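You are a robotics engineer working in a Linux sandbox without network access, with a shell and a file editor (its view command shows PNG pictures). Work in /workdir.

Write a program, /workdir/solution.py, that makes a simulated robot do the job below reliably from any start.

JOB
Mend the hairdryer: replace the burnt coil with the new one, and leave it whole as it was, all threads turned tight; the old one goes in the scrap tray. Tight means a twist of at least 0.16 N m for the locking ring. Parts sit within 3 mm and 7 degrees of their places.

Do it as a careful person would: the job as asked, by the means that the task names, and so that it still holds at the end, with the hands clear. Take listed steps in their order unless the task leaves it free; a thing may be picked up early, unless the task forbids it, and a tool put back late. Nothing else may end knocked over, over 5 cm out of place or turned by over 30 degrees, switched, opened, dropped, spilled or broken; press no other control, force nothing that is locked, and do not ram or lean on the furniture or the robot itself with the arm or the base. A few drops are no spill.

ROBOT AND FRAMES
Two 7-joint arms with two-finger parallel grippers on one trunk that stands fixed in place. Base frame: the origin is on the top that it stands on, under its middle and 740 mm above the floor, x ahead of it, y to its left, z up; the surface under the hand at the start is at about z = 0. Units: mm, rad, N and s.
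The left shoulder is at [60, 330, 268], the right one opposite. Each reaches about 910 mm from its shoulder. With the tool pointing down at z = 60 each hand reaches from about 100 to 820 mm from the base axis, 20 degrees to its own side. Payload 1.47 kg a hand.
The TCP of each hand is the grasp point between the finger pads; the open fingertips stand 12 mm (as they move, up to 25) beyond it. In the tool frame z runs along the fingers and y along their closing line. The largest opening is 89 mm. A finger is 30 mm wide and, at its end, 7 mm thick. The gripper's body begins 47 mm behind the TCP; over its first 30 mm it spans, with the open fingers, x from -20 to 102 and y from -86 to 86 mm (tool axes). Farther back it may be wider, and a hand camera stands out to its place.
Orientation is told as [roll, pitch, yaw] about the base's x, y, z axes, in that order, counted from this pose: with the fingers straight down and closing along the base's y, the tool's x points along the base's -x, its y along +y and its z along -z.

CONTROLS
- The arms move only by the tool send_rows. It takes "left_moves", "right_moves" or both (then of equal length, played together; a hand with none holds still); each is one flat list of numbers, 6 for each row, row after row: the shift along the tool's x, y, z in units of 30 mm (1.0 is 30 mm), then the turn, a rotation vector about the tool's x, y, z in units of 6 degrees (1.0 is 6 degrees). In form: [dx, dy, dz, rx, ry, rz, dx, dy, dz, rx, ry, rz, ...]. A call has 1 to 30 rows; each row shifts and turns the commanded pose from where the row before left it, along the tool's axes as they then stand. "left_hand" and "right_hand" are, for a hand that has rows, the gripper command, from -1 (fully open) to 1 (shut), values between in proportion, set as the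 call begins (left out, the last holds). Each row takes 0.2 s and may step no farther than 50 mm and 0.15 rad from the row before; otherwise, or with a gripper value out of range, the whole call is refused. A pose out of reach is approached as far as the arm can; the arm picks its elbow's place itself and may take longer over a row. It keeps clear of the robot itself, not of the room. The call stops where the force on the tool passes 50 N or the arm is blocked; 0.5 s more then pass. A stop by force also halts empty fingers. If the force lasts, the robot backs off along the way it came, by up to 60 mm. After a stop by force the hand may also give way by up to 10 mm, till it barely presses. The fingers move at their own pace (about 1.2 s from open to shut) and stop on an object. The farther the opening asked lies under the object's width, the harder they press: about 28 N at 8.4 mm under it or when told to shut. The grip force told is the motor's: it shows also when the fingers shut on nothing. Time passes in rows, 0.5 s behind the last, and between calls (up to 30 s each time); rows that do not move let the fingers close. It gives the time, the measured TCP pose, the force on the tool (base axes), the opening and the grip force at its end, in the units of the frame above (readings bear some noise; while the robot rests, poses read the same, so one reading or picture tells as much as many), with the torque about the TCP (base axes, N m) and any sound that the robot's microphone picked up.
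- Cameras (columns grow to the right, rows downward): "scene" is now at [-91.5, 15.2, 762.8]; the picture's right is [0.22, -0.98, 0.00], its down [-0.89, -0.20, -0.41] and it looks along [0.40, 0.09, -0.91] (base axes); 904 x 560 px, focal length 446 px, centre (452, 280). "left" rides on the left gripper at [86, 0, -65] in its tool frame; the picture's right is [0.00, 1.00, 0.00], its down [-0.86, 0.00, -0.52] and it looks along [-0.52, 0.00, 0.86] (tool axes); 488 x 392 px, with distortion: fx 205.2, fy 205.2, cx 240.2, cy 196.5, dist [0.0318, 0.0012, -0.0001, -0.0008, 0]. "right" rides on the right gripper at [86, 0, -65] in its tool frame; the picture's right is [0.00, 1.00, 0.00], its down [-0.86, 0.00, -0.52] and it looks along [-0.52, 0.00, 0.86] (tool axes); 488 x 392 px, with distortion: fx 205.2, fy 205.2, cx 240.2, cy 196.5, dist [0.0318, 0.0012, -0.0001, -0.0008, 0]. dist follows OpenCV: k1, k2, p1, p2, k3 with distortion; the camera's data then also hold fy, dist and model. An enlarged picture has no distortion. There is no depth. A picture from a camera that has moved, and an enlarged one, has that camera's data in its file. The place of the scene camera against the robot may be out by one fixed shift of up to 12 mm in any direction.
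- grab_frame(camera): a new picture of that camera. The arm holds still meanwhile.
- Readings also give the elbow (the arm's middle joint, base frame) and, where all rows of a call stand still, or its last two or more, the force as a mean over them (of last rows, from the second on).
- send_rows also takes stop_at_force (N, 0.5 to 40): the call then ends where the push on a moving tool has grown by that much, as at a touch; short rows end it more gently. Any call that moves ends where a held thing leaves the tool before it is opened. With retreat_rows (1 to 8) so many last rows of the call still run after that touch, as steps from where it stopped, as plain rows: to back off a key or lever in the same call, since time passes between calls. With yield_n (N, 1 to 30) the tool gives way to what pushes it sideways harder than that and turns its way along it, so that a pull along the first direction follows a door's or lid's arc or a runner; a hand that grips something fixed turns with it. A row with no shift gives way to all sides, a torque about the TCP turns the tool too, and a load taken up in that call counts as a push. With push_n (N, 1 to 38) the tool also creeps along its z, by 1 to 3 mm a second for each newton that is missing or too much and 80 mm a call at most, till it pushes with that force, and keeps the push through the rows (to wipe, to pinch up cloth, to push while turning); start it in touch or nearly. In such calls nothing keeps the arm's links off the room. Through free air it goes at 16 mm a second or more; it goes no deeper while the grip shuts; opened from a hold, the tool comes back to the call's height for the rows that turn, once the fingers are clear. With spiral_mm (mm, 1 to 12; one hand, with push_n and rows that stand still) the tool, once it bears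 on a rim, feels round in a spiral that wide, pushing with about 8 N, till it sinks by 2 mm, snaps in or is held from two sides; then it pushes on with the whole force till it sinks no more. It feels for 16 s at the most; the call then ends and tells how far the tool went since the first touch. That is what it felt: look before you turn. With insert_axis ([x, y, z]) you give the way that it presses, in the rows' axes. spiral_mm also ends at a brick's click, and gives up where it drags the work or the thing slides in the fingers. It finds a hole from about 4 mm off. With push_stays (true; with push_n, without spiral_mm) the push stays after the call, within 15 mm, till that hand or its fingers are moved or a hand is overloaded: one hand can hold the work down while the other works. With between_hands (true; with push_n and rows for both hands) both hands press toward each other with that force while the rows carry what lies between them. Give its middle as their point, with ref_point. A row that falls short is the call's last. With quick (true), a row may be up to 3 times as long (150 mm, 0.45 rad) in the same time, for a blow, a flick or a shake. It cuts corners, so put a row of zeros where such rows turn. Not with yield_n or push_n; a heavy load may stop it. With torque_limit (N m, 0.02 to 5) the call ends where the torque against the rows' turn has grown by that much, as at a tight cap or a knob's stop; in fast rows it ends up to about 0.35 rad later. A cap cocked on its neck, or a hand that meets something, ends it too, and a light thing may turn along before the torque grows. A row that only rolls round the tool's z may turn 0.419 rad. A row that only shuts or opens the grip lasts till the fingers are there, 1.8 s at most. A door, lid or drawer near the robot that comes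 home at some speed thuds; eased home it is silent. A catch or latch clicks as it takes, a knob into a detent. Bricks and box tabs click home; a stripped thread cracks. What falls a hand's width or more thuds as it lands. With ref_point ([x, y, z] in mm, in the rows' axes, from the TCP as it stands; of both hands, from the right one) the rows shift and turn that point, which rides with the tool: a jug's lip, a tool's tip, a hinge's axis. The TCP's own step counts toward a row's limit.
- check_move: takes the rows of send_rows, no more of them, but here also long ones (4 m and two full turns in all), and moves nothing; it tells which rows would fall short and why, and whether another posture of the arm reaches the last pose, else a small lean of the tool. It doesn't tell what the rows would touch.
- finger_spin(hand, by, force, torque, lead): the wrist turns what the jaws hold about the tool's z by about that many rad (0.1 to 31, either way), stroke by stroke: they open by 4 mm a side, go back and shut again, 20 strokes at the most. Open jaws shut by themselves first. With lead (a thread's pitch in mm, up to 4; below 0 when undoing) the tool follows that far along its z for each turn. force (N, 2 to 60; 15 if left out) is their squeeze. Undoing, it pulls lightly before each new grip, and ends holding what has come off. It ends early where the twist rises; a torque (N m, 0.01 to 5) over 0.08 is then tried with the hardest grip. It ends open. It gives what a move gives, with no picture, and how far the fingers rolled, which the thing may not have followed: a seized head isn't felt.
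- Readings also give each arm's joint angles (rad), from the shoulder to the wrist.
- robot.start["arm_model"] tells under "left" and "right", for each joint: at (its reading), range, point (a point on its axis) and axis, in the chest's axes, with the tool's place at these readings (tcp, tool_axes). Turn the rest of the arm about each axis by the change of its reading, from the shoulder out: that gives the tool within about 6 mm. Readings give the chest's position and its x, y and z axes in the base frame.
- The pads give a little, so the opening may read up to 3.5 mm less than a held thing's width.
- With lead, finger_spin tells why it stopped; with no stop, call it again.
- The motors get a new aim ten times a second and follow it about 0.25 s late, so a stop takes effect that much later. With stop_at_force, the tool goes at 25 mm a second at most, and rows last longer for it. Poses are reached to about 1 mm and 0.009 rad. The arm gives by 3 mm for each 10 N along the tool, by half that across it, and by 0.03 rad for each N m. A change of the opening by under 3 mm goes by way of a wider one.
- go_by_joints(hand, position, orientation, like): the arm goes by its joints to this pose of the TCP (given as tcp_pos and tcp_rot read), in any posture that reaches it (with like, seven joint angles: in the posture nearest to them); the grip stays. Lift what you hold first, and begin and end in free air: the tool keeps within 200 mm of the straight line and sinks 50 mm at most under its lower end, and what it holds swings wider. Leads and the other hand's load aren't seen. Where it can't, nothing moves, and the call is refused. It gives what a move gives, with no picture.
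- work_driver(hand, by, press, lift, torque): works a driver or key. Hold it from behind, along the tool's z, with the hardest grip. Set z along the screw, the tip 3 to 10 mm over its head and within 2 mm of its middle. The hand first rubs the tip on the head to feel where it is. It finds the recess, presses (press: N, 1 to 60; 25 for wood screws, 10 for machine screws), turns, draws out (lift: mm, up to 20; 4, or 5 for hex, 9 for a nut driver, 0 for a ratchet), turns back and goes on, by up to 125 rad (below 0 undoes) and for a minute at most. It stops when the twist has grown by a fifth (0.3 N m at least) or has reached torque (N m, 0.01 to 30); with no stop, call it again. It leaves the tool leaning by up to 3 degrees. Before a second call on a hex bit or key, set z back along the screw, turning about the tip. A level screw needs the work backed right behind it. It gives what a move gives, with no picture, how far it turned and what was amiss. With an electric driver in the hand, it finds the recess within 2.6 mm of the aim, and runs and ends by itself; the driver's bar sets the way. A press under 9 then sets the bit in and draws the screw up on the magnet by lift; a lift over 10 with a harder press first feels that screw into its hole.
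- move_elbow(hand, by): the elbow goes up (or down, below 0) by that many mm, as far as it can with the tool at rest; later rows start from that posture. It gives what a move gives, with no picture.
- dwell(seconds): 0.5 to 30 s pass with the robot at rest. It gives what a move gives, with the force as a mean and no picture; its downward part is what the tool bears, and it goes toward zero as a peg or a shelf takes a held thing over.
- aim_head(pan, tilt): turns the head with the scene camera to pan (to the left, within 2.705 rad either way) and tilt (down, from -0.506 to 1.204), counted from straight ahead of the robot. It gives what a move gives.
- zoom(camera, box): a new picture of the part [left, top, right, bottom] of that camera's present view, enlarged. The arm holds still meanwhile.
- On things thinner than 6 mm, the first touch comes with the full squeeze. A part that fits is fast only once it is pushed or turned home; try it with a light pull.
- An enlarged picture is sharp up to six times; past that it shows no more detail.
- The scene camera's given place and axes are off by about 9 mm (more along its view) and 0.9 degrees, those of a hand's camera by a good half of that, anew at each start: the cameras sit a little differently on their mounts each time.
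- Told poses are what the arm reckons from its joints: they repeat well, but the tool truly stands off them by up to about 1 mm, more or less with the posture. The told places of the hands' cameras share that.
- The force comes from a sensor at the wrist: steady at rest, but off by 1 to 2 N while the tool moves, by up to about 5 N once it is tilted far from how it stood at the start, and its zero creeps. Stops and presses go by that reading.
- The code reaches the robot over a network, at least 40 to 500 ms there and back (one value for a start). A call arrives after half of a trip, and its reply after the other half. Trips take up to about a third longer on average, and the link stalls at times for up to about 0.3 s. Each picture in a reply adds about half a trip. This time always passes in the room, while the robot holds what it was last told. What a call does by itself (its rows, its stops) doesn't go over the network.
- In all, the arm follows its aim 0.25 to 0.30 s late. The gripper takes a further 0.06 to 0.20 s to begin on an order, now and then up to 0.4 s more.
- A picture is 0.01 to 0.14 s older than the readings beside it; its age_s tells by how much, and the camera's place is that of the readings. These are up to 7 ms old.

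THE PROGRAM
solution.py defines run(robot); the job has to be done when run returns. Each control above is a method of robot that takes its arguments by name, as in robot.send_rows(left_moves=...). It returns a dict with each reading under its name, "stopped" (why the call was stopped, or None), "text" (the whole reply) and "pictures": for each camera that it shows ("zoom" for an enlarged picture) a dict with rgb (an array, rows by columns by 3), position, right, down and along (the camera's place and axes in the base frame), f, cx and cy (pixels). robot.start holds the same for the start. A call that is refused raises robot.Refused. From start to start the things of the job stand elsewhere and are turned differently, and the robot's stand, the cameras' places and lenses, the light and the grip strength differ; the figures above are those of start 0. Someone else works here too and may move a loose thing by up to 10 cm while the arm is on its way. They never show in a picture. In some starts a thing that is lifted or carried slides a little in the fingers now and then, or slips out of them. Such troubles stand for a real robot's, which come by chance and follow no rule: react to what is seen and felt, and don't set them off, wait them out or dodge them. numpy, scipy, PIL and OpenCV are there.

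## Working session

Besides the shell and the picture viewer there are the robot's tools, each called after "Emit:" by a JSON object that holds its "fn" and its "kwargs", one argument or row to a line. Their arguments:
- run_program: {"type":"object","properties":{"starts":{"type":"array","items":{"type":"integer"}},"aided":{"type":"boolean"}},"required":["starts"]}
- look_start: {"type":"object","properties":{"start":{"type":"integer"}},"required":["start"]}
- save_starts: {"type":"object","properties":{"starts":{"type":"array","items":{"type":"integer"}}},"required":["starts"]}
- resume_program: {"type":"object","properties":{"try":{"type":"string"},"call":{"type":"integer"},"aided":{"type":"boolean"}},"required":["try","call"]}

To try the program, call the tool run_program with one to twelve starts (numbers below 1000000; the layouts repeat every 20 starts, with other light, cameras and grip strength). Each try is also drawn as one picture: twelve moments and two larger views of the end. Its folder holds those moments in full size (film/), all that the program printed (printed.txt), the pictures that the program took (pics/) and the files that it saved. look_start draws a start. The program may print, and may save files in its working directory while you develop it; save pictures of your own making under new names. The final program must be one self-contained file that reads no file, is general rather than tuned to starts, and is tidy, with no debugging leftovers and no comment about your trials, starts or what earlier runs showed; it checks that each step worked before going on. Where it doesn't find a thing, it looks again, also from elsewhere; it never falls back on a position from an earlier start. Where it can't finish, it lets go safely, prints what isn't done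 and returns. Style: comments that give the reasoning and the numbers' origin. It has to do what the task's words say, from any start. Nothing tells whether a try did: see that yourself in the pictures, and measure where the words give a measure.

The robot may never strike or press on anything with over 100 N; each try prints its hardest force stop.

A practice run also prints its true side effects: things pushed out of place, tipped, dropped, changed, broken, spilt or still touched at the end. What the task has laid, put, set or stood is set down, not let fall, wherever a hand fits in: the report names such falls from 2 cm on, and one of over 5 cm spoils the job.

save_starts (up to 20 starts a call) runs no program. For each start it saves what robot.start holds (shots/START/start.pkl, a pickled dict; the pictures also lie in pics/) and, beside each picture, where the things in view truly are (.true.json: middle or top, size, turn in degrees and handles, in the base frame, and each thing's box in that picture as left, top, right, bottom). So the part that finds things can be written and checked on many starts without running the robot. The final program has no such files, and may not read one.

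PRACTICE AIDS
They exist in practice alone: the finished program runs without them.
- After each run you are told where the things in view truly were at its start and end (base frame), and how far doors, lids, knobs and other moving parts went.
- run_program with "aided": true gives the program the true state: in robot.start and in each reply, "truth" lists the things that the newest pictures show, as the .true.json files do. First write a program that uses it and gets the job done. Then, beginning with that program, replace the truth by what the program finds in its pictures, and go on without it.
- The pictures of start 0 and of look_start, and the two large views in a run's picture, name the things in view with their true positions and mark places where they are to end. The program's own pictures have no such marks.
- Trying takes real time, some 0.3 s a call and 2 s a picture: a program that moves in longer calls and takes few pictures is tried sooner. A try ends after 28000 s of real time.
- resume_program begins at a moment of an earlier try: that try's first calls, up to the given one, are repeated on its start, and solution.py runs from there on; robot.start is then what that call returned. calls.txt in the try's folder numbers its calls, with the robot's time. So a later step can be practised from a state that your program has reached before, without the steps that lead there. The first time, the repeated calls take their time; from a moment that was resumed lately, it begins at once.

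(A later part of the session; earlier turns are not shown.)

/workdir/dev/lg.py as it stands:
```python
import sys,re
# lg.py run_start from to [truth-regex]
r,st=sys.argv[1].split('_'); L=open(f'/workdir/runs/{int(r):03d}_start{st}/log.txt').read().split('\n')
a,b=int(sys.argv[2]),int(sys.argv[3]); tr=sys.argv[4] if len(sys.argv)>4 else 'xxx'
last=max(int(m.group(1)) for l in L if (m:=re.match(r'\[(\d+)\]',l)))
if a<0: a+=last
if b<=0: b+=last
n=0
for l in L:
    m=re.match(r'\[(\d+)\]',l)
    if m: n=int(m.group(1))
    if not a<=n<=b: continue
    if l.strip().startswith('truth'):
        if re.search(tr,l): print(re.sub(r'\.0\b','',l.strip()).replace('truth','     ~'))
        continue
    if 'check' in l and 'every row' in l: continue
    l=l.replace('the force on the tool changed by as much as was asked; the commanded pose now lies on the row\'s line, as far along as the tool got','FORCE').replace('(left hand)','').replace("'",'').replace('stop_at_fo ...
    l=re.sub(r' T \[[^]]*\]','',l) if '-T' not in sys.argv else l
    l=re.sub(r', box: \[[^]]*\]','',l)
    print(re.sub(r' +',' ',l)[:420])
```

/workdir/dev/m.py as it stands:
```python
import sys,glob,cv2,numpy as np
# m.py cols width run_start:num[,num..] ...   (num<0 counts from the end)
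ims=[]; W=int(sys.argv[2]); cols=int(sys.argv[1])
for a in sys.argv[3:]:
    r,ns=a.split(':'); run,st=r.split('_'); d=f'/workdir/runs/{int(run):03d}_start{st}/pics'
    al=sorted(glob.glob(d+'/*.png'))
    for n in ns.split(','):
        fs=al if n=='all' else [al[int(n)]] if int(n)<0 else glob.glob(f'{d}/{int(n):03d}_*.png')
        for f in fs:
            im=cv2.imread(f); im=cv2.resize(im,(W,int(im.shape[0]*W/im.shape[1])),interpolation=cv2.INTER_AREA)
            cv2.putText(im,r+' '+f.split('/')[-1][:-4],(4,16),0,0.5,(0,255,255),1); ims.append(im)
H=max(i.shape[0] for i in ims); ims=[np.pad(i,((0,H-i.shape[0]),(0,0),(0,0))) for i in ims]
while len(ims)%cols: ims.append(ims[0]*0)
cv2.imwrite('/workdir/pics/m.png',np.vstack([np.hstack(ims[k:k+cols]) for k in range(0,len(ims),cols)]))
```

```bash
cd /workdir && python3 dev/lg.py 038_40 0 400 > /tmp/l.txt; grep -B14 -A22 "caught on" /tmp/l.txt | cut -c1-220; diff src/main.py dev/main_v38.py && echo same
```

```text
 match_side yellowness 0.87 [ 79.19 232.39 18.5 ] 282
[201] check approach/go/can_follow left hand would fall short: row 11 (row 11: the arm would meet the robots body; short by 25.0 mm and 0.0 rad; no clear posture reaches the last pose from here;
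[202] check approach/go/can_follow left hand would fall short: row 9 (row 9: the arm would meet the robots body; short by 25.0 mm and 0.0 rad; no clear posture reaches the last pose from here; i
[203] check approach/go/can_follow left hand would fall short: row 18 (row 18: the arm would meet the robots body; short by 25.0 mm and 0.0 rad; no clear posture reaches the last pose from here;
[204] check approach/go/can_follow left hand would fall short: row 16 (row 16: the arm would meet the robots body; short by 25.0 mm and 0.0 rad; no clear posture reaches the last pose from here;
[206] line_up_toppled/approach/go n=10 t=306.5 [ 85.6 203.7 88. ] [ 0.1 -35.1 101.8] F [0.4, -0.2, 0.6] gap 56.8 0.1 
[208] fit/line_up_toppled/set_gap n=1 {g: -0.1} t=308.1 [ 85.5 203.9 88. ] [ 0.1 -34.9 101.8] F [0.4, -0.2, 0.8] gap 48.8 0.0 
[209] fit/take n=1 t=309.0 [ 84.4 208.8 81. ] [ 0.1 -34.9 101.8] F [0.4, -0.1, 0.7] gap 48.8 0.0 
[210] fit/take n=13 {saf: 5} t=312.7 [ 77.1 243.5 29.9] [ 0.1 -35. 101.8] F [0.3, -0.4, 0.9] gap 48.8 0.2 
[211] fit/take/set_gap n=1 {g: 0.51} t=314.2 [ 77.1 243.5 29.8] [ -0.2 -34.9 102.2] F [0.4, -0.5, 0.8] gap 32.4 24.4 
[212] fit/take n=10 {saf: 12} t=315.1 [ 77. 243.2 31.5] [ -0.2 -34.9 102.2] F [0.3, -0.4, 0.8] gap 32.8 24.7 left hand out of reach, approached as far as the arm can: row 1 (row 1: the arm would meet the robots body; sho
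[213] fit/take/lower_and_open n=3 {saf: 4} t=316.4 [ 76.8 243.5 29.1] [ -0.2 -34.9 102.3] F [0.2, 0.0, 1.3] gap 32.8 24.7 STOP stopped in row 3 : FORCE 
[214] take/lower_and_open/set_gap n=1 {g: -0.28} t=317.9 [ 76.8 243.5 29.1] [ -0.2 -34.9 102.3] F [0.3, -0.3, 0.8] gap 56.4 0.1 
[215] fit/take/lower_and_open n=5 t=319.6 [ 85.6 203.8 86.3] [ 0.4 -34.9 101.9] F [0.3, -0.3, 0.6] gap 56.0 0.1 
PRINT Once more: the new coil caught on its way up.
[216] recover/set_gap n=1 {g: -0.28} t=320.5 [ 85.6 203.8 86.6] [ 0.4 -35. 101.9] F [0.2, -0.3, 0.6] gap 56.4 0.0 
[218] find/hover/go n=9 t=323.3 [103. 114.2 194.2] [ -0.1 0. 101.3] F [0.5, -0.1, 0.3] gap 56.4 0.0 
[219] zoom find/look_for/zoom {left}
 match star_shade 0.71 [ 81.28 223.07 54. ] 32
[220] fit/line_up/set_gap n=1 {g: -0.28} t=324.8 [103.3 114.4 194.2] [ 0. 0. 101.3] F [0.4, -0.1, 0.2] gap 56.4 0.0 
[222] line_up/approach/go n=7 t=327.1 [ 84.9 208.6 97.2] [ 0.2 -21.1 101.3] F [0.5, -0.3, 0.6] gap 56.4 0.1 
[224] zoom line_up/look_for/zoom {left}
 match star_shade 0.72 [ 81.13 223.94 54. ] 32
[225] fit/take n=1 t=328.5 [ 84.1 211.6 89.4] [ 0.2 -21. 101.3] F [0.4, -0.3, 0.4] gap 56.4 0.1 
[226] fit/take n=8 {saf: 5} t=331.1 [ 81. 224. 57.1] [ -0.2 -21. 101. ] F [0.4, -0.4, 0.4] gap 56.4 0.1 
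[227] fit/take/set_gap n=1 {g: 0.51} t=332.6 [ 80.9 224.1 57.1] [ -0.2 -21. 101. ] F [0.3, -0.3, 0.4] gap 32.4 25.0 
[228] fit/take n=5 {saf: 12} t=334.3 [ 81.3 223. 78. ] [ -0.2 -21. 101.1] F [0.3, -0.3, 0.1] gap 32.4 24.7 
[230] put/approach/go n=25 t=340.2 [350.2 145.1 80. ] [ 0.2 -21. 41.2] F [0.5, 0.0, -0.1] gap 32.4 24.8 
[232] fit/put/lower n=10 {saf: 4} t=343.2 [351.5 144.5 56.9] [ 0. -21. 41.2] F [0.3, -0.1, 1.1] gap 32.4 24.6 STOP stopped in row 10 : FORCE 
[233] fit/put/set_gap n=1 {g: -0.28} t=344.7 [351.5 144.5 56.9] [ 0. -21. 41.2] F [0.5, -0.4, 0.3] gap 57.2 0.0 
[234] fit/put n=3 t=346.1 [349.9 144.3 100.1] [ 0.1 0.1 41.4] F [0.6, 0.3, 0.3] gap 57.2 0.0 
[236] find/hover/go n=8 t=348.6 [350.4 143.8 193.9] [-0.1 0. 67.5] F [0.4, -0.2, 0.0] gap 57.2 0.2 
[237] zoom find/look_for/zoom {left}
 match star_shade 0.74 [350.43 144.13 54. ] 28
[238] fit/line_up/set_gap n=1 {g: -0.28} t=350.0 [350.4 143.9 193.9] [-0.1 0. 67.5] F [0.3, -0.2, 0.1] gap 57.2 0.0 
[240] line_up/approach/go n=19 t=354.7 [350.1 144.7 99.5] [ 0. -0.3 177.5] F [0.3, -0.2, 0.0] gap 57.2 0.0 
[242] zoom line_up/look_for/zoom {left}
same
```

```bash
cd /workdir && grep -B12 -A22 "no longer" /tmp/l.txt | cut -c1-200; grep -c "zoom" /tmp/l.txt; grep -n "zoom" /tmp/l.txt | cat -n | sed -n 16,30p | cut -c1-100; ls runs/038_start40/pics/*zoom.png | cat -n | sed -n 16,30p
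```

```text
[175] check approach/go/can_follow left hand would fall short: row 14 (row 14: the arm would meet the robots body; short by 15.0 mm and 0.0 rad; no clear posture reaches the last pose from here)
[176] check approach/go/can_follow left hand would fall short: row 20 (row 20: the arm would meet the robots body; short by 20.0 mm and 0.0 rad; no clear posture reaches the last pose from here)
[177] check approach/go/can_follow left hand would fall short: row 19 (row 19: the arm would meet the robots body; short by 20.0 mm and 0.0 rad; no clear posture reaches the last pose from here)
[178] check approach/go/can_follow left hand would fall short: row 20 (row 20: the arm would meet the robots body; short by 20.0 mm and 0.0 rad; no clear posture reaches the last pose from here)
[179] check approach/go/can_follow left hand would fall short: row 19 (row 19: the arm would meet the robots body; short by 20.0 mm and 0.0 rad; no clear posture reaches the last pose from here)
[180] check approach/go/can_follow left hand would fall short: row 24, 25 (row 24: the arm would meet the robots body; short by 17.0 mm and 0.0 rad; no clear posture reaches the last pose from h
[181] check approach/go/can_follow left hand would fall short: row 21, 23 (row 21: the arm would meet the robots body; short by 5.0 mm and 0.087 rad; no clear posture reaches the last pose from 
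[182] check approach/go/can_follow left hand would fall short: row 25, 26 (row 25: the arm would meet the robots body; short by 17.0 mm and 0.0 rad; no clear posture reaches the last pose from h
[183] check approach/go/can_follow left hand would fall short: row 22, 23, 24 (row 22: the arm would meet the robots body; short by 4.0 mm and 0.017 rad; no clear posture reaches the last pose f
[185] line_up/approach/go n=11 t=288.0 [173.9 257.9 97.2] [ 0.1 -21. 147.7] F [0.1, -0.1, 0.7] gap 56.8 0.0 
[187] zoom line_up/look_for/zoom {left}
 match star_shade 0.16 [170.79 276.63 54. ] 52
PRINT Once more: the new coil is no longer where it was.
[188] recover/set_gap n=1 {g: -0.28} t=289.4 [173.9 257.8 97.3] [ 0.2 -20.9 147.6] F [0.1, 0.1, 0.5] gap 56.8 0.1 
[190] find/hover/go n=7 t=291.7 [262.4 201.1 194.2] [ 0. -0.2 147.7] F [0.3, -0.2, 0.0] gap 56.8 0.3 
[191] zoom find/look_for/zoom {left}
 match star_shade 0.34 [104.41 213.41 54. ] 44
[192] zoom find/look_for_toppled/zoom {left}
 match_side yellowness 0.76 [ 73.12 228.18 18.5 ] 339
[194] look_for_toppled/hover/go n=8 t=295.2 [ 87.9 109.3 193.2] [ 0. 0.1 97.3] F [0.6, -0.1, 0.4] gap 56.8 0.0 
[195] fit/find/look_for_toppled n=0 {seconds: 2} t=297.8 [ 88.3 109.2 193.3] [ 0.1 0.1 97.4] F [0.5, -0.3, 0.2] gap 56.8 0.1 
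[196] zoom find/look_for_toppled/zoom {left}
 match_side yellowness 0.86 [ 80.39 232.59 18.5 ] 276
[198] look_for_toppled/hover/go n=2 t=299.6 [104.7 115. 193.5] [ 0.1 0.1 101.9] F [0.2, -0.2, -0.1] gap 56.8 0.0 
[199] fit/find/look_for_toppled n=0 {seconds: 2} t=302.3 [104.6 115. 193.5] [ 0. 0.1 101.8] F [0.4, -0.2, 0.0] gap 56.8 0.0 
[200] zoom find/look_for_toppled/zoom {left}
 match_side yellowness 0.87 [ 79.19 232.39 18.5 ] 282
[201] check approach/go/can_follow left hand would fall short: row 11 (row 11: the arm would meet the robots body; short by 25.0 mm and 0.0 rad; no clear posture reaches the last pose from here;
[202] check approach/go/can_follow left hand would fall short: row 9 (row 9: the arm would meet the robots body; short by 25.0 mm and 0.0 rad; no clear posture reaches the last pose from here; i
[203] check approach/go/can_follow left hand would fall short: row 18 (row 18: the arm would meet the robots body; short by 25.0 mm and 0.0 rad; no clear posture reaches the last pose from here;
[204] check approach/go/can_follow left hand would fall short: row 16 (row 16: the arm would meet the robots body; short by 25.0 mm and 0.0 rad; no clear posture reaches the last pose from here;
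[206] line_up_toppled/approach/go n=10 t=306.5 [ 85.6 203.7 88. ] [ 0.1 -35.1 101.8] F [0.4, -0.2, 0.6] gap 56.8 0.1 
[208] fit/line_up_toppled/set_gap n=1 {g: -0.1} t=308.1 [ 85.5 203.9 88. ] [ 0.1 -34.9 101.8] F [0.4, -0.2, 0.8] gap 48.8 0.0 
[209] fit/take n=1 t=309.0 [ 84.4 208.8 81. ] [ 0.1 -34.9 101.8] F [0.4, -0.1, 0.7] gap 48.8 0.0 
[210] fit/take n=13 {saf: 5} t=312.7 [ 77.1 243.5 29.9] [ 0.1 -35. 101.8] F [0.3, -0.4, 0.9] gap 48.8 0.2 
37
    16	145:[150] zoom line_up/look_for/zoom {left}
    17	155:[161] zoom stands_at/look_for/zoom {left}
    18	160:[167] zoom find/look_for/zoom {left}
    19	163:[170] zoom find/look_for/zoom {left}
    20	179:[187] zoom line_up/look_for/zoom {left}
    21	184:[191] zoom find/look_for/zoom {left}
    22	186:[192] zoom find/look_for_toppled/zoom {left}
    23	190:[196] zoom find/look_for_toppled/zoom {left}
    24	194:[200] zoom find/look_for_toppled/zoom {left}
    25	212:[219] zoom find/look_for/zoom {left}
    26	216:[224] zoom line_up/look_for/zoom {left}
    27	227:[237] zoom find/look_for/zoom {left}
    28	231:[242] zoom line_up/look_for/zoom {left}
    29	241:[253] zoom stands_at/look_for/zoom {left}
    30	244:[256] zoom find/look_for/zoom {left}
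    16	runs/038_start40/pics/180_zoom.png
    17	runs/038_start40/pics/192_zoom.png
    18	runs/038_start40/pics/198_zoom.png
    19	runs/038_start40/pics/201_zoom.png
    20	runs/038_start40/pics/219_zoom.png
    21	runs/038_start40/pics/223_zoom.png
    22	runs/038_start40/pics/224_zoom.png
    23	runs/038_start40/pics/229_zoom.png
    24	runs/038_start40/pics/233_zoom.png
    25	runs/038_start40/pics/253_zoom.png
    26	runs/038_start40/pics/258_zoom.png
    27	runs/038_start40/pics/273_zoom.png
    28	runs/038_start40/pics/278_zoom.png
    29	runs/038_start40/pics/290_zoom.png
    30	runs/038_start40/pics/293_zoom.png
```

```bash
cd /workdir && python3 dev/m.py 4 440 38_40:201,219,223,224,229,233,253,258
```

```text
(no output)
```

View /workdir/pics/m.png

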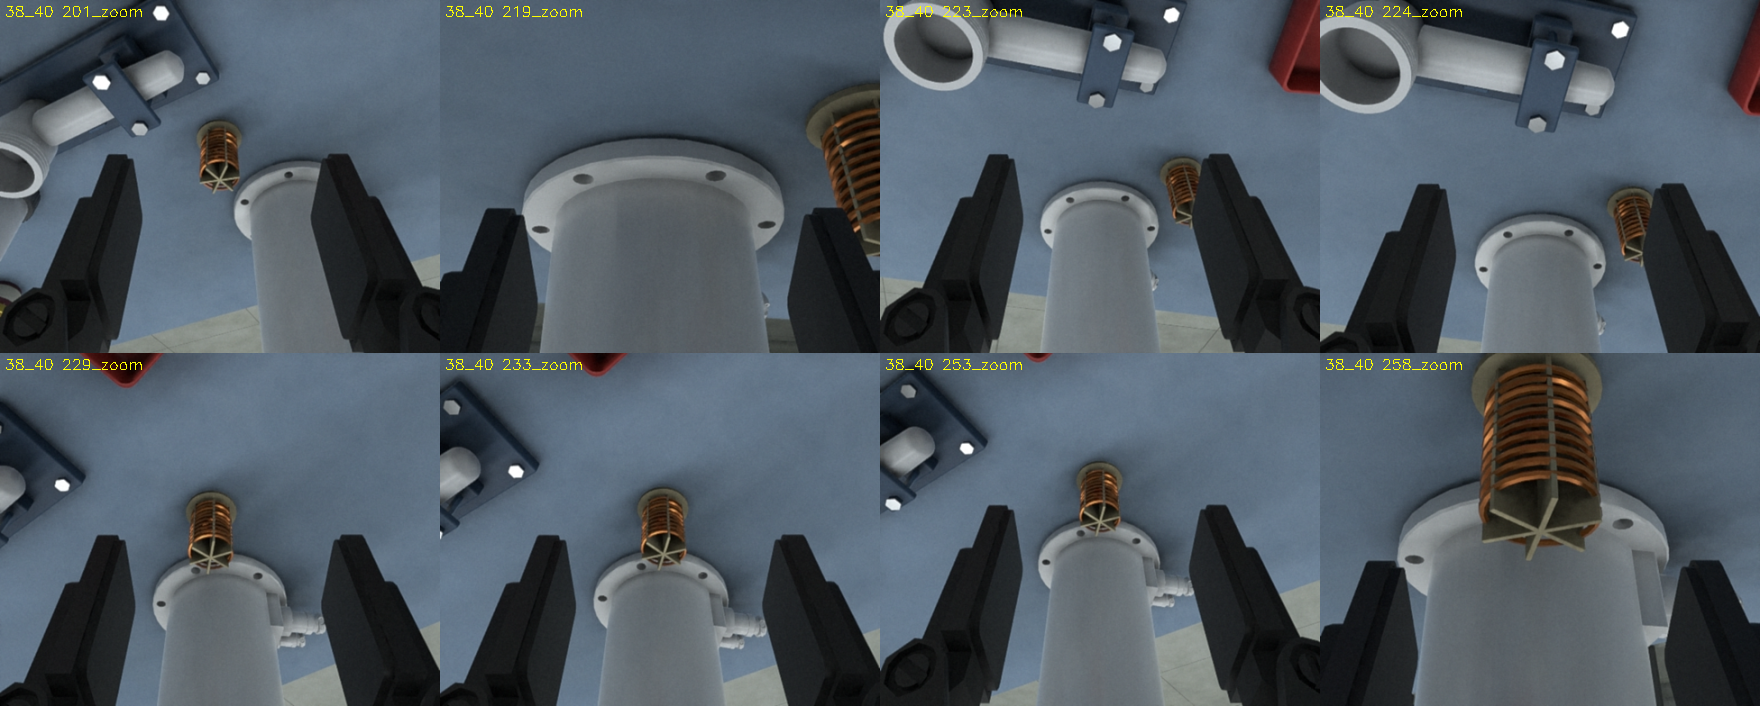

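```bash
cd /workdir && wc -l src/main.py && sed -n 1,420p src/main.py
```

```text
1284 src/main.py
"""Replace the burnt coil of a hairdryer and close it again.

The dryer stands nose down in a fixture. From the top: the rear shell, held by a locking ring; under
it the fan, motor and heat shield, which lift out as one stack; under those the coil. The left arm
does all the work, and the right one stands aside. Units: mm, degrees, N, N m; base frame.
"""
from collections import namedtuple
from functools import lru_cache, partial
from itertools import product

import cv2
import numpy as np
from scipy.ndimage import maximum_filter1d
from scipy.optimize import least_squares
from scipy.spatial.transform import Rotation


class Trouble(Exception):
    """The job cannot go on."""


class Mishap(Trouble):
    """A part is not where it should be; taking it up again may put that right."""


def rotation(rotvec):
    return Rotation.from_rotvec(rotvec).as_matrix()


def heading(degrees):
    return np.array([np.cos(np.radians(degrees)), np.sin(np.radians(degrees))])


def bearing(vector):
    return np.degrees(np.arctan2(vector[1], vector[0]))


def wrap(degrees):
    return (degrees + 180) % 360 - 180


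def apart(a, b):
    """Distance between two points as seen from above."""
    return np.hypot(a[0] - b[0], a[1] - b[1])


# ---------------------------------------------------------------------------------------- seeing

class View:
    """A picture with its camera. `mount` is the camera's true shift and turn against the told one."""

    def __init__(self, picture, mount):
        told = np.column_stack([picture[key] for key in ("right", "down", "along")])
        self.picture = picture
        self.origin = picture["position"] + told @ mount[:3]
        self.axes = told @ rotation(mount[3:])
        self.rgb = picture["rgb"].astype(np.float32)
        self.size = np.array(self.rgb.shape[1::-1])
        self.focal = np.array([picture["f"], picture.get("fy", picture["f"])])
        self.centre = np.array([picture["cx"], picture["cy"]]) - 0.5
        self.dist = picture.get("dist", np.zeros(5))

    def local(self, points):
        return (np.asarray(points) - self.origin) @ self.axes

    def pixel(self, points):
        local = self.local(points)
        depth = np.maximum(local[..., 2], 1e-3)
        x, y = local[..., 0] / depth, local[..., 1] / depth
        k1, k2, p1, p2 = self.dist[:4]
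        rr = np.minimum(x * x + y * y, 9)  # far outside the picture the lens model means nothing
        gain = 1 + k1 * rr + k2 * rr * rr
        bent = np.stack([x * gain + 2 * p1 * x * y + p2 * (rr + 2 * x * x),
                         y * gain + p1 * (rr + 2 * y * y) + 2 * p2 * x * y], axis=-1)
        return self.centre + self.focal * bent

    def at_height(self, point, z):
        """Where the line of sight through `point` passes the height z."""
        ray = np.asarray(point) - self.origin
        return self.origin + ray * (z - self.origin[2]) / ray[2]

    def plan(self, centre, reach, step):
        """The level plane through `centre` drawn to scale: colours, places, and what is in view."""
        ticks = np.arange(-round(reach / step), round(reach / step) + 1) * step
        x, y = np.meshgrid(centre[0] + ticks, centre[1] + ticks)
        points = np.dstack([x, y, np.full_like(x, centre[2])])
        pixels = self.pixel(points).astype(np.float32)
        seen = ((pixels >= 0) & (pixels <= self.size - 1)).all(axis=-1)
        rgb = cv2.remap(self.rgb, pixels, None, cv2.INTER_LINEAR, borderMode=cv2.BORDER_REPLICATE)
        return rgb, points, seen


# A pattern is a flat face drawn to scale: shade(x, y) is 1 where it is light, 0 where it is dark and
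# nan where it does not matter. Matching is by normalised correlation, so exposure and tint drop out.
Pattern = namedtuple("Pattern", "shade radius step channel angles")
Hit = namedtuple("Hit", "score point angle")


def grille_shade(x, y):
    """The rear shell's top: light bars every 4 mm from r = 3.7, and a rim from r = 22 to 25."""
    r = np.hypot(x, y)
    return np.where(r < 24.7, (r > 22) | (r > 2) & (np.abs((r - 1.7) % 4 - 2) < 0.9), np.nan)


def star_shade(x, y):
    """A coil's top: three crossed mica plates, 1.8 mm thick."""
    off = np.min([np.abs(x * s - y * c) for c, s in map(heading, (0, 60, 120))], axis=0)
    return np.where((np.hypot(x, y) < 15) & (off < 2.6), off < 0.9, np.nan)


def fan_shade(x, y):
    """The fan's top: hub and rim. The blades between them may stand any way."""
    r = np.hypot(x, y)
    light = (r > 2.2) & (r < 6) | (r > 17.7) & (r < 19)
    return np.where((r < 7.5) | (r > 16) & (r < 20), light, np.nan)


def mouth_shade(x, y):
    """The heat shield without the motor: a light rim round a dark bore."""
    r = np.hypot(x, y)
    return np.select([r < 10, r < 17.2, r < 20.5, r < 24], [np.nan, 0, 1, 0.5], np.nan)


def leaflet_shade(x, y):
    """The leaflet's front edge, 420 mm long, with the card at x > 0 and bare table before it."""
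    card = (x > 0) & (np.abs(y) < 210)
    return np.where((x > -40) & (x < np.where(np.abs(y) < 200, 25, 0)) & (np.abs(y) < 240)
                    | (x >= 0) & (x < 15) & (np.abs(y) > 225) & (np.abs(y) < 260), card, np.nan)


def side_shade(eye, x, y):
    """The outline of a coil on its side, foot toward +x, for a camera at `eye`: a body 33 mm thick and
    54 long, on a disc 41 wide and 4 thick. Each line of sight is followed through the coil's height."""
    height = np.linspace(-20, 20, 21)[:, None, None]
    along = x + (eye[0] - x) * height / eye[2]
    off_axis = np.hypot(y + (eye[1] - y) * height / eye[2], height)
    coil, with_margin = (((np.abs(along) < 27 + m) & (off_axis < np.where(along > 23 - m, 20.5, 16.5) + m)).any(0)
                         for m in (0, 7))
    return np.where(with_margin, coil, np.nan)


def lightness(rgb):
    return np.log(rgb[..., 1] + 20)


def sootiness(rgb):
    """Lightness of black things: what shines through their gaps counts no more than their lit edges."""
    return np.log(np.minimum(rgb[..., 1], 40) + 10)


def blackness(rgb):
    return -np.log(np.clip(rgb.max(axis=-1), 30, 80))


def yellowness(rgb):
    """High for mica and copper, but not for the red tray."""
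    return np.clip(np.log((rgb[..., 1] + 10) / (rgb[..., 2] + 10)), -0.05, 0.25)


def orangeness(rgb):
    return (rgb[..., 0] - rgb[..., 2]) / 100


def redness(rgb):
    return np.log((rgb[..., 0] + 10) / (rgb[..., 1] + 10))


def warmth(rgb):
    """Red against blue, counted from the table's, which is the coolest large surface in view."""
    ratio = np.log((rgb[..., 0] + 10) / (rgb[..., 2] + 10))
    return ratio - np.percentile(ratio, 25)


def creaminess(rgb):
    return np.clip(warmth(rgb), 0, 0.3)


GRILLE = Pattern(grille_shade, 25, 0.4, lightness, (0,))
STAR = Pattern(star_shade, 15, 0.4, lightness, range(0, 60, 4))
BURNT_STAR = STAR._replace(channel=sootiness)
FAN = Pattern(fan_shade, 20, 0.4, orangeness, (0,))
MOUTH = Pattern(mouth_shade, 24, 0.5, lightness, (0,))
LEAFLET = Pattern(leaflet_shade, 265, 5, creaminess, range(-36, 37, 3))
SURE = 0.38  # midway between a face that is there (0.5 or more) and a chance likeness (under 0.25)
SURE_STAR = 0.47  # the plates of a coil on its side look a little like its star
SURE_MOUTH = 0.68  # any dark spot looks half like a bore
SURE_OUTLINE = 0.73  # an outline says less than a face: a fingertip of the hand scores up to 0.7


@lru_cache(maxsize=200)
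def stencil(shade, radius, step, angle):
    """A pattern turned by `angle` as zero-mean weights and their mask, drawn 3 x finer for smooth edges."""
    cells = 2 * int(np.ceil(radius / step)) + 1
    ticks = (np.arange(3 * cells) - (3 * cells - 1) / 2) * step / 3
    x, y = np.meshgrid(ticks, ticks)
    c, s = heading(angle)
    drawn = shade(c * x + s * y, c * y - s * x).reshape(cells, 3, cells, 3).mean(axis=(1, 3))
    mask = np.isfinite(drawn)
    weights = np.where(mask, drawn - drawn[mask].mean(), 0)
    return (weights / np.linalg.norm(weights)).astype(np.float32), mask.astype(np.float32)


def match(view, pattern, near, reach):
    """The best place of a level pattern within `reach` of the point `near`, at that point's height."""
    rgb, points, _ = view.plan(near, reach + pattern.radius + pattern.step, pattern.step)
    image = pattern.channel(rgb).astype(np.float32)
    image -= image.mean()
    best = Hit(-1, np.asarray(near), 0)
    for angle in pattern.angles:
        weights, mask = stencil(pattern.shade, pattern.radius, pattern.step, angle)
        fit, total, squares = (cv2.matchTemplate(a, b, cv2.TM_CCORR)
                               for a, b in ((image, weights), (image, mask), (image * image, mask)))
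        # The added grain of 3 % keeps blank areas from scoring by chance.
        spread = np.maximum(squares - total ** 2 / mask.sum(), 0) + mask.sum() * 0.03 ** 2
        score = fit / np.sqrt(spread)
        row, col = np.unravel_index(score[1:-1, 1:-1].argmax(), np.subtract(score.shape, 2))
        peak = score[row:row + 3, col:col + 3]
        if peak[1, 1] > best.score:
            between = [np.clip(0.5 * (a - c) / min(a - 2 * b + c, -1e-6), -1, 1)
                       for a, b, c in (peak[1], peak[:, 1])]
            point = points[row + 1 + len(mask) // 2, col + 1 + len(mask) // 2]
            best = Hit(float(peak[1, 1]), point + np.r_[between, 0] * pattern.step, angle)
    return best


def match_by_size(view, pattern, near, reach, span):
    """Like match, but the height is free by `span` either way and follows from the apparent size."""
    step = 0.02 * (view.origin[2] - near[2])  # 2 % of size shifts a rim by a quarter of its width
    count = np.ceil(span / step)
    hit = max((match(view, pattern, view.at_height(near, near[2] + k * step), reach)
               for k in np.arange(-count, count + 1)), key=lambda h: h.score)
    return max((match(view, pattern, view.at_height(hit.point, hit.point[2] + k * step), 2)
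                for k in np.linspace(-1, 1, 9)), key=lambda h: h.score)


def match_side(view, channel, near, reach):
    """Like match, for a coil on its side; the hit's angle is the way to its foot."""
    def best(near, reach, step, angles):
        eyes = ((view.origin - near) @ rotation([0, 0, np.radians(angle)]) for angle in angles)
        return max((match(view, Pattern(partial(side_shade, eye), 50, step, channel, (angle,)), near, reach)
                    for eye, angle in zip(eyes, angles)), key=lambda hit: hit.score)

    rough = best(near, reach, 3, np.arange(0, 360, 15))
    return best(rough.point, 8, 1.5, rough.angle + np.r_[-12:13:3, 168:193:3])


class Plan:
    """A level plane drawn to scale, its colours counted from the table's."""
    STEP = 3

    def __init__(self, view, centre, reach):
        rgb, self.points, self.seen = view.plan(centre, reach, self.STEP)
        logs = np.log(cv2.GaussianBlur(rgb, (3, 3), 0) + 10)
        ratio = logs[..., 0] - logs[..., 2]
        coolest = self.seen & (ratio <= np.percentile(ratio[self.seen], 50))
        logs -= np.median(logs[coolest], axis=0)
        # Warmth: plate -0.12, table 0, white 0.22, card 0.3, and copper, gold or red over 0.5.
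        self.warm = logs[..., 0] - logs[..., 2]
        self.red = logs[..., 0] - logs[..., 1]
        self.light = logs[..., 1]

    def blobs(self, mask, least_area, join=0):
        """The patches of `mask` as arrays of xy, largest first; gaps up to `join` wide are bridged."""
        mask = (mask & self.seen).astype(np.uint8)
        bridge = np.ones((join // self.STEP | 1,) * 2, np.uint8)
        count, labels = cv2.connectedComponents(cv2.morphologyEx(mask, cv2.MORPH_CLOSE, bridge))
        found = [self.points[(labels == k) & (mask > 0)][:, :2] for k in range(1, count)]
        return sorted((xy for xy in found if len(xy) * self.STEP ** 2 >= least_area), key=len, reverse=True)

    def is_bare(self, xy, radius):
        """Whether nothing but table shows within `radius` of xy."""
        disc = np.linalg.norm(self.points[..., :2] - xy[:2], axis=-1) < radius
        table = self.seen & (np.abs(self.warm) < 0.09) & (np.abs(self.light) < 0.5)
        return disc.any() and table[disc].mean() > 0.98


def rectangle(xy):
    """Middle, length, width and direction of the smallest rectangle round these points."""
    middle, (a, b), angle = cv2.minAreaRect(xy.astype(np.float32))
    return (np.array(middle), a, b, angle) if a > b else (np.array(middle), b, a, angle + 90)


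# ---------------------------------------------------------------------------------------- moving
# A pose is [x, y, z, yaw, lean]. The jaws always close level. With a lean the fingers point toward
# the yaw, which takes the camera down. The yaw is not wrapped: it keeps count of the wrist's turn.

SHOULDER = np.array([60.0, 330.0])  # of the left arm
STRAIGHT_DOWN = np.diag([-1.0, 1.0, -1.0])
FULL_GAP = 89.0
OUT_OF_REACH = "out of reach"


def tool_axes(pose):
    return rotation([0, 0, np.radians(pose[3])]) @ STRAIGHT_DOWN @ rotation([0, -np.radians(pose[4]), 0])


def drawn_back(pose, distance):
    """The pose `distance` back along the fingers."""
    return np.r_[pose[:3] - distance * tool_axes(pose)[:, 2], pose[3:]]


def at_height(pose, z):
    return np.r_[pose[:2], z, pose[3:]]


def straight(start, end, step=40.0, turn_step=7.5):
    """Poses from start to end, one for each row (the robot allows 50 mm and 8.6 degrees)."""
    change = end - start
    count = int(np.ceil(max(np.linalg.norm(change[:3]) / step, np.hypot(*change[3:]) / turn_step, 1e-6)))
    return [start + change * k / count for k in range(1, count + 1)]


def round_shoulder(start, end, pace):
    """Like straight, but on an arc round the shoulder, so that the hand never comes too near it."""
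    polar = [np.r_[apart(p, SHOULDER), bearing(p[:2] - SHOULDER), p[2:]] for p in (start, end)]
    change = polar[1] - polar[0]
    length = np.linalg.norm([change[0], np.radians(change[1]) * max(polar[0][0], polar[1][0]), change[2]])
    count = int(np.ceil(max(length / 36, np.hypot(*change[3:]) / 7.5, 1e-6) / pace))
    steps = [polar[0] + change * k / count for k in range(1, count + 1)]
    return [np.r_[SHOULDER + p[0] * heading(p[1]), p[2:]] for p in steps]


class Arm:
    """Turns poses into the robot's relative rows."""

    def __init__(self, robot, side):
        self.robot, self.side = robot, side
        self.reply = robot.start
        self.gap_asked = FULL_GAP
        joints = self.read("joint angles")
        self.pose = np.r_[0, 0, 0, 180 + np.degrees(joints[6] - joints[0] - joints[2]), 0]
        self.take_stock()

    def read(self, name):
        return np.array(self.reply[f"{self.side}_{name}"], float)

    @property
    def position(self):
        return self.read("tcp_pos")

    @property
    def axes(self):
        return Rotation.from_euler("xyz", self.read("tcp_rot")).as_matrix() @ STRAIGHT_DOWN

    @property
    def gap(self):
        return float(self.read("finger_gap"))

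    def take_stock(self):
        """Go on from the measured pose, as the robot does after a stop."""
        self.aim = self.position, self.axes
        _, across, along = self.axes.T
        yaw = self.pose[3] + wrap(bearing(across) - 90 - self.pose[3])
        self.pose = np.r_[self.position, yaw, bearing([-along[2], along[:2] @ heading(yaw)])]

    def rows(self, poses):
        """The rows through these poses, and the aim that they leave. The robot drops the tiniest
        steps, so they are dropped here too and made up for in later rows."""
        position, axes = self.aim
        numbers = []
        for pose in poses:
            turn = Rotation.from_matrix(axes.T @ tool_axes(pose)).as_rotvec(degrees=True)
            row = np.r_[(pose[:3] - position) @ axes / 30, turn / 6].round(3)
            row[np.abs(row) < 0.003] = 0
            position, axes = position + axes @ row[:3] * 30, axes @ rotation(np.radians(row[3:] * 6))
            numbers += row.tolist()
        return {f"{self.side}_moves": numbers}, (position, axes)

    def can_follow(self, poses):
        thinned = poses[::-((len(poses) + 29) // 30)][::-1]  # a check takes 30 rows, but also long ones
        return "every row is in reach" in self.robot.check_move(**self.rows(thinned)[0])["text"]

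    def follow(self, poses, loaded=False, **options):
        """Go through the poses. Returns why the robot stopped short, or None."""
        for first in range(0, len(poses), 30):
            part = poses[first:first + 30]
            moves, aim = self.rows(part)
            self.reply = self.robot.send_rows(**moves, **options)
            if self.reply["stopped"] or OUT_OF_REACH in self.reply["text"]:
                self.take_stock()
                return self.reply["stopped"] or OUT_OF_REACH
            self.aim, self.pose = aim, part[-1]
            if not loaded:
                # The robot's own aim is never told. Each reading lies within 1 mm of it, so drawing
                # ours part of the way toward the readings keeps the two from drifting apart.
                turn = Rotation.from_matrix(aim[1].T @ self.axes).as_rotvec()
                self.aim = aim[0] + 0.4 * (self.position - aim[0]), aim[1] @ rotation(0.4 * turn)
        return None

    def move(self, pose, step=40.0, **options):
        return self.follow(straight(self.pose, pose, step), **options)

    def set_gap(self, gap):
        self.gap_asked = gap
        self.reply = self.robot.send_rows(**{f"{self.side}_moves": [0.0] * 6,
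                                             f"{self.side}_hand": 1 - 2 * gap / FULL_GAP})

    def feel_for_hole(self, force, width):
        self.reply = self.robot.send_rows(**{f"{self.side}_moves": [0.0] * 12}, push_n=force, spiral_mm=width)
        self.take_stock()


# ---------------------------------------------------------------------------------------- keeping clear

CLEARANCE = 12  # covers the head camera's error about where things stand
Box = namedtuple("Box", "middle axes half rounding")


def block(xy, direction, length, width, height):
    return Box(np.r_[xy[:2], height / 2], rotation([0, 0, np.radians(direction)]),
               np.array([length, width, height]) / 2, 0)


def post(xy, radius, height):
    """An upright round thing. Its rounded top is raised so that it covers the real edge."""
    core = max(height - radius / 2, 0)
    return Box(np.r_[xy[:2], core / 2], np.eye(3), np.array([0, 0, core / 2]), radius)


def hand_balls(gap):
```

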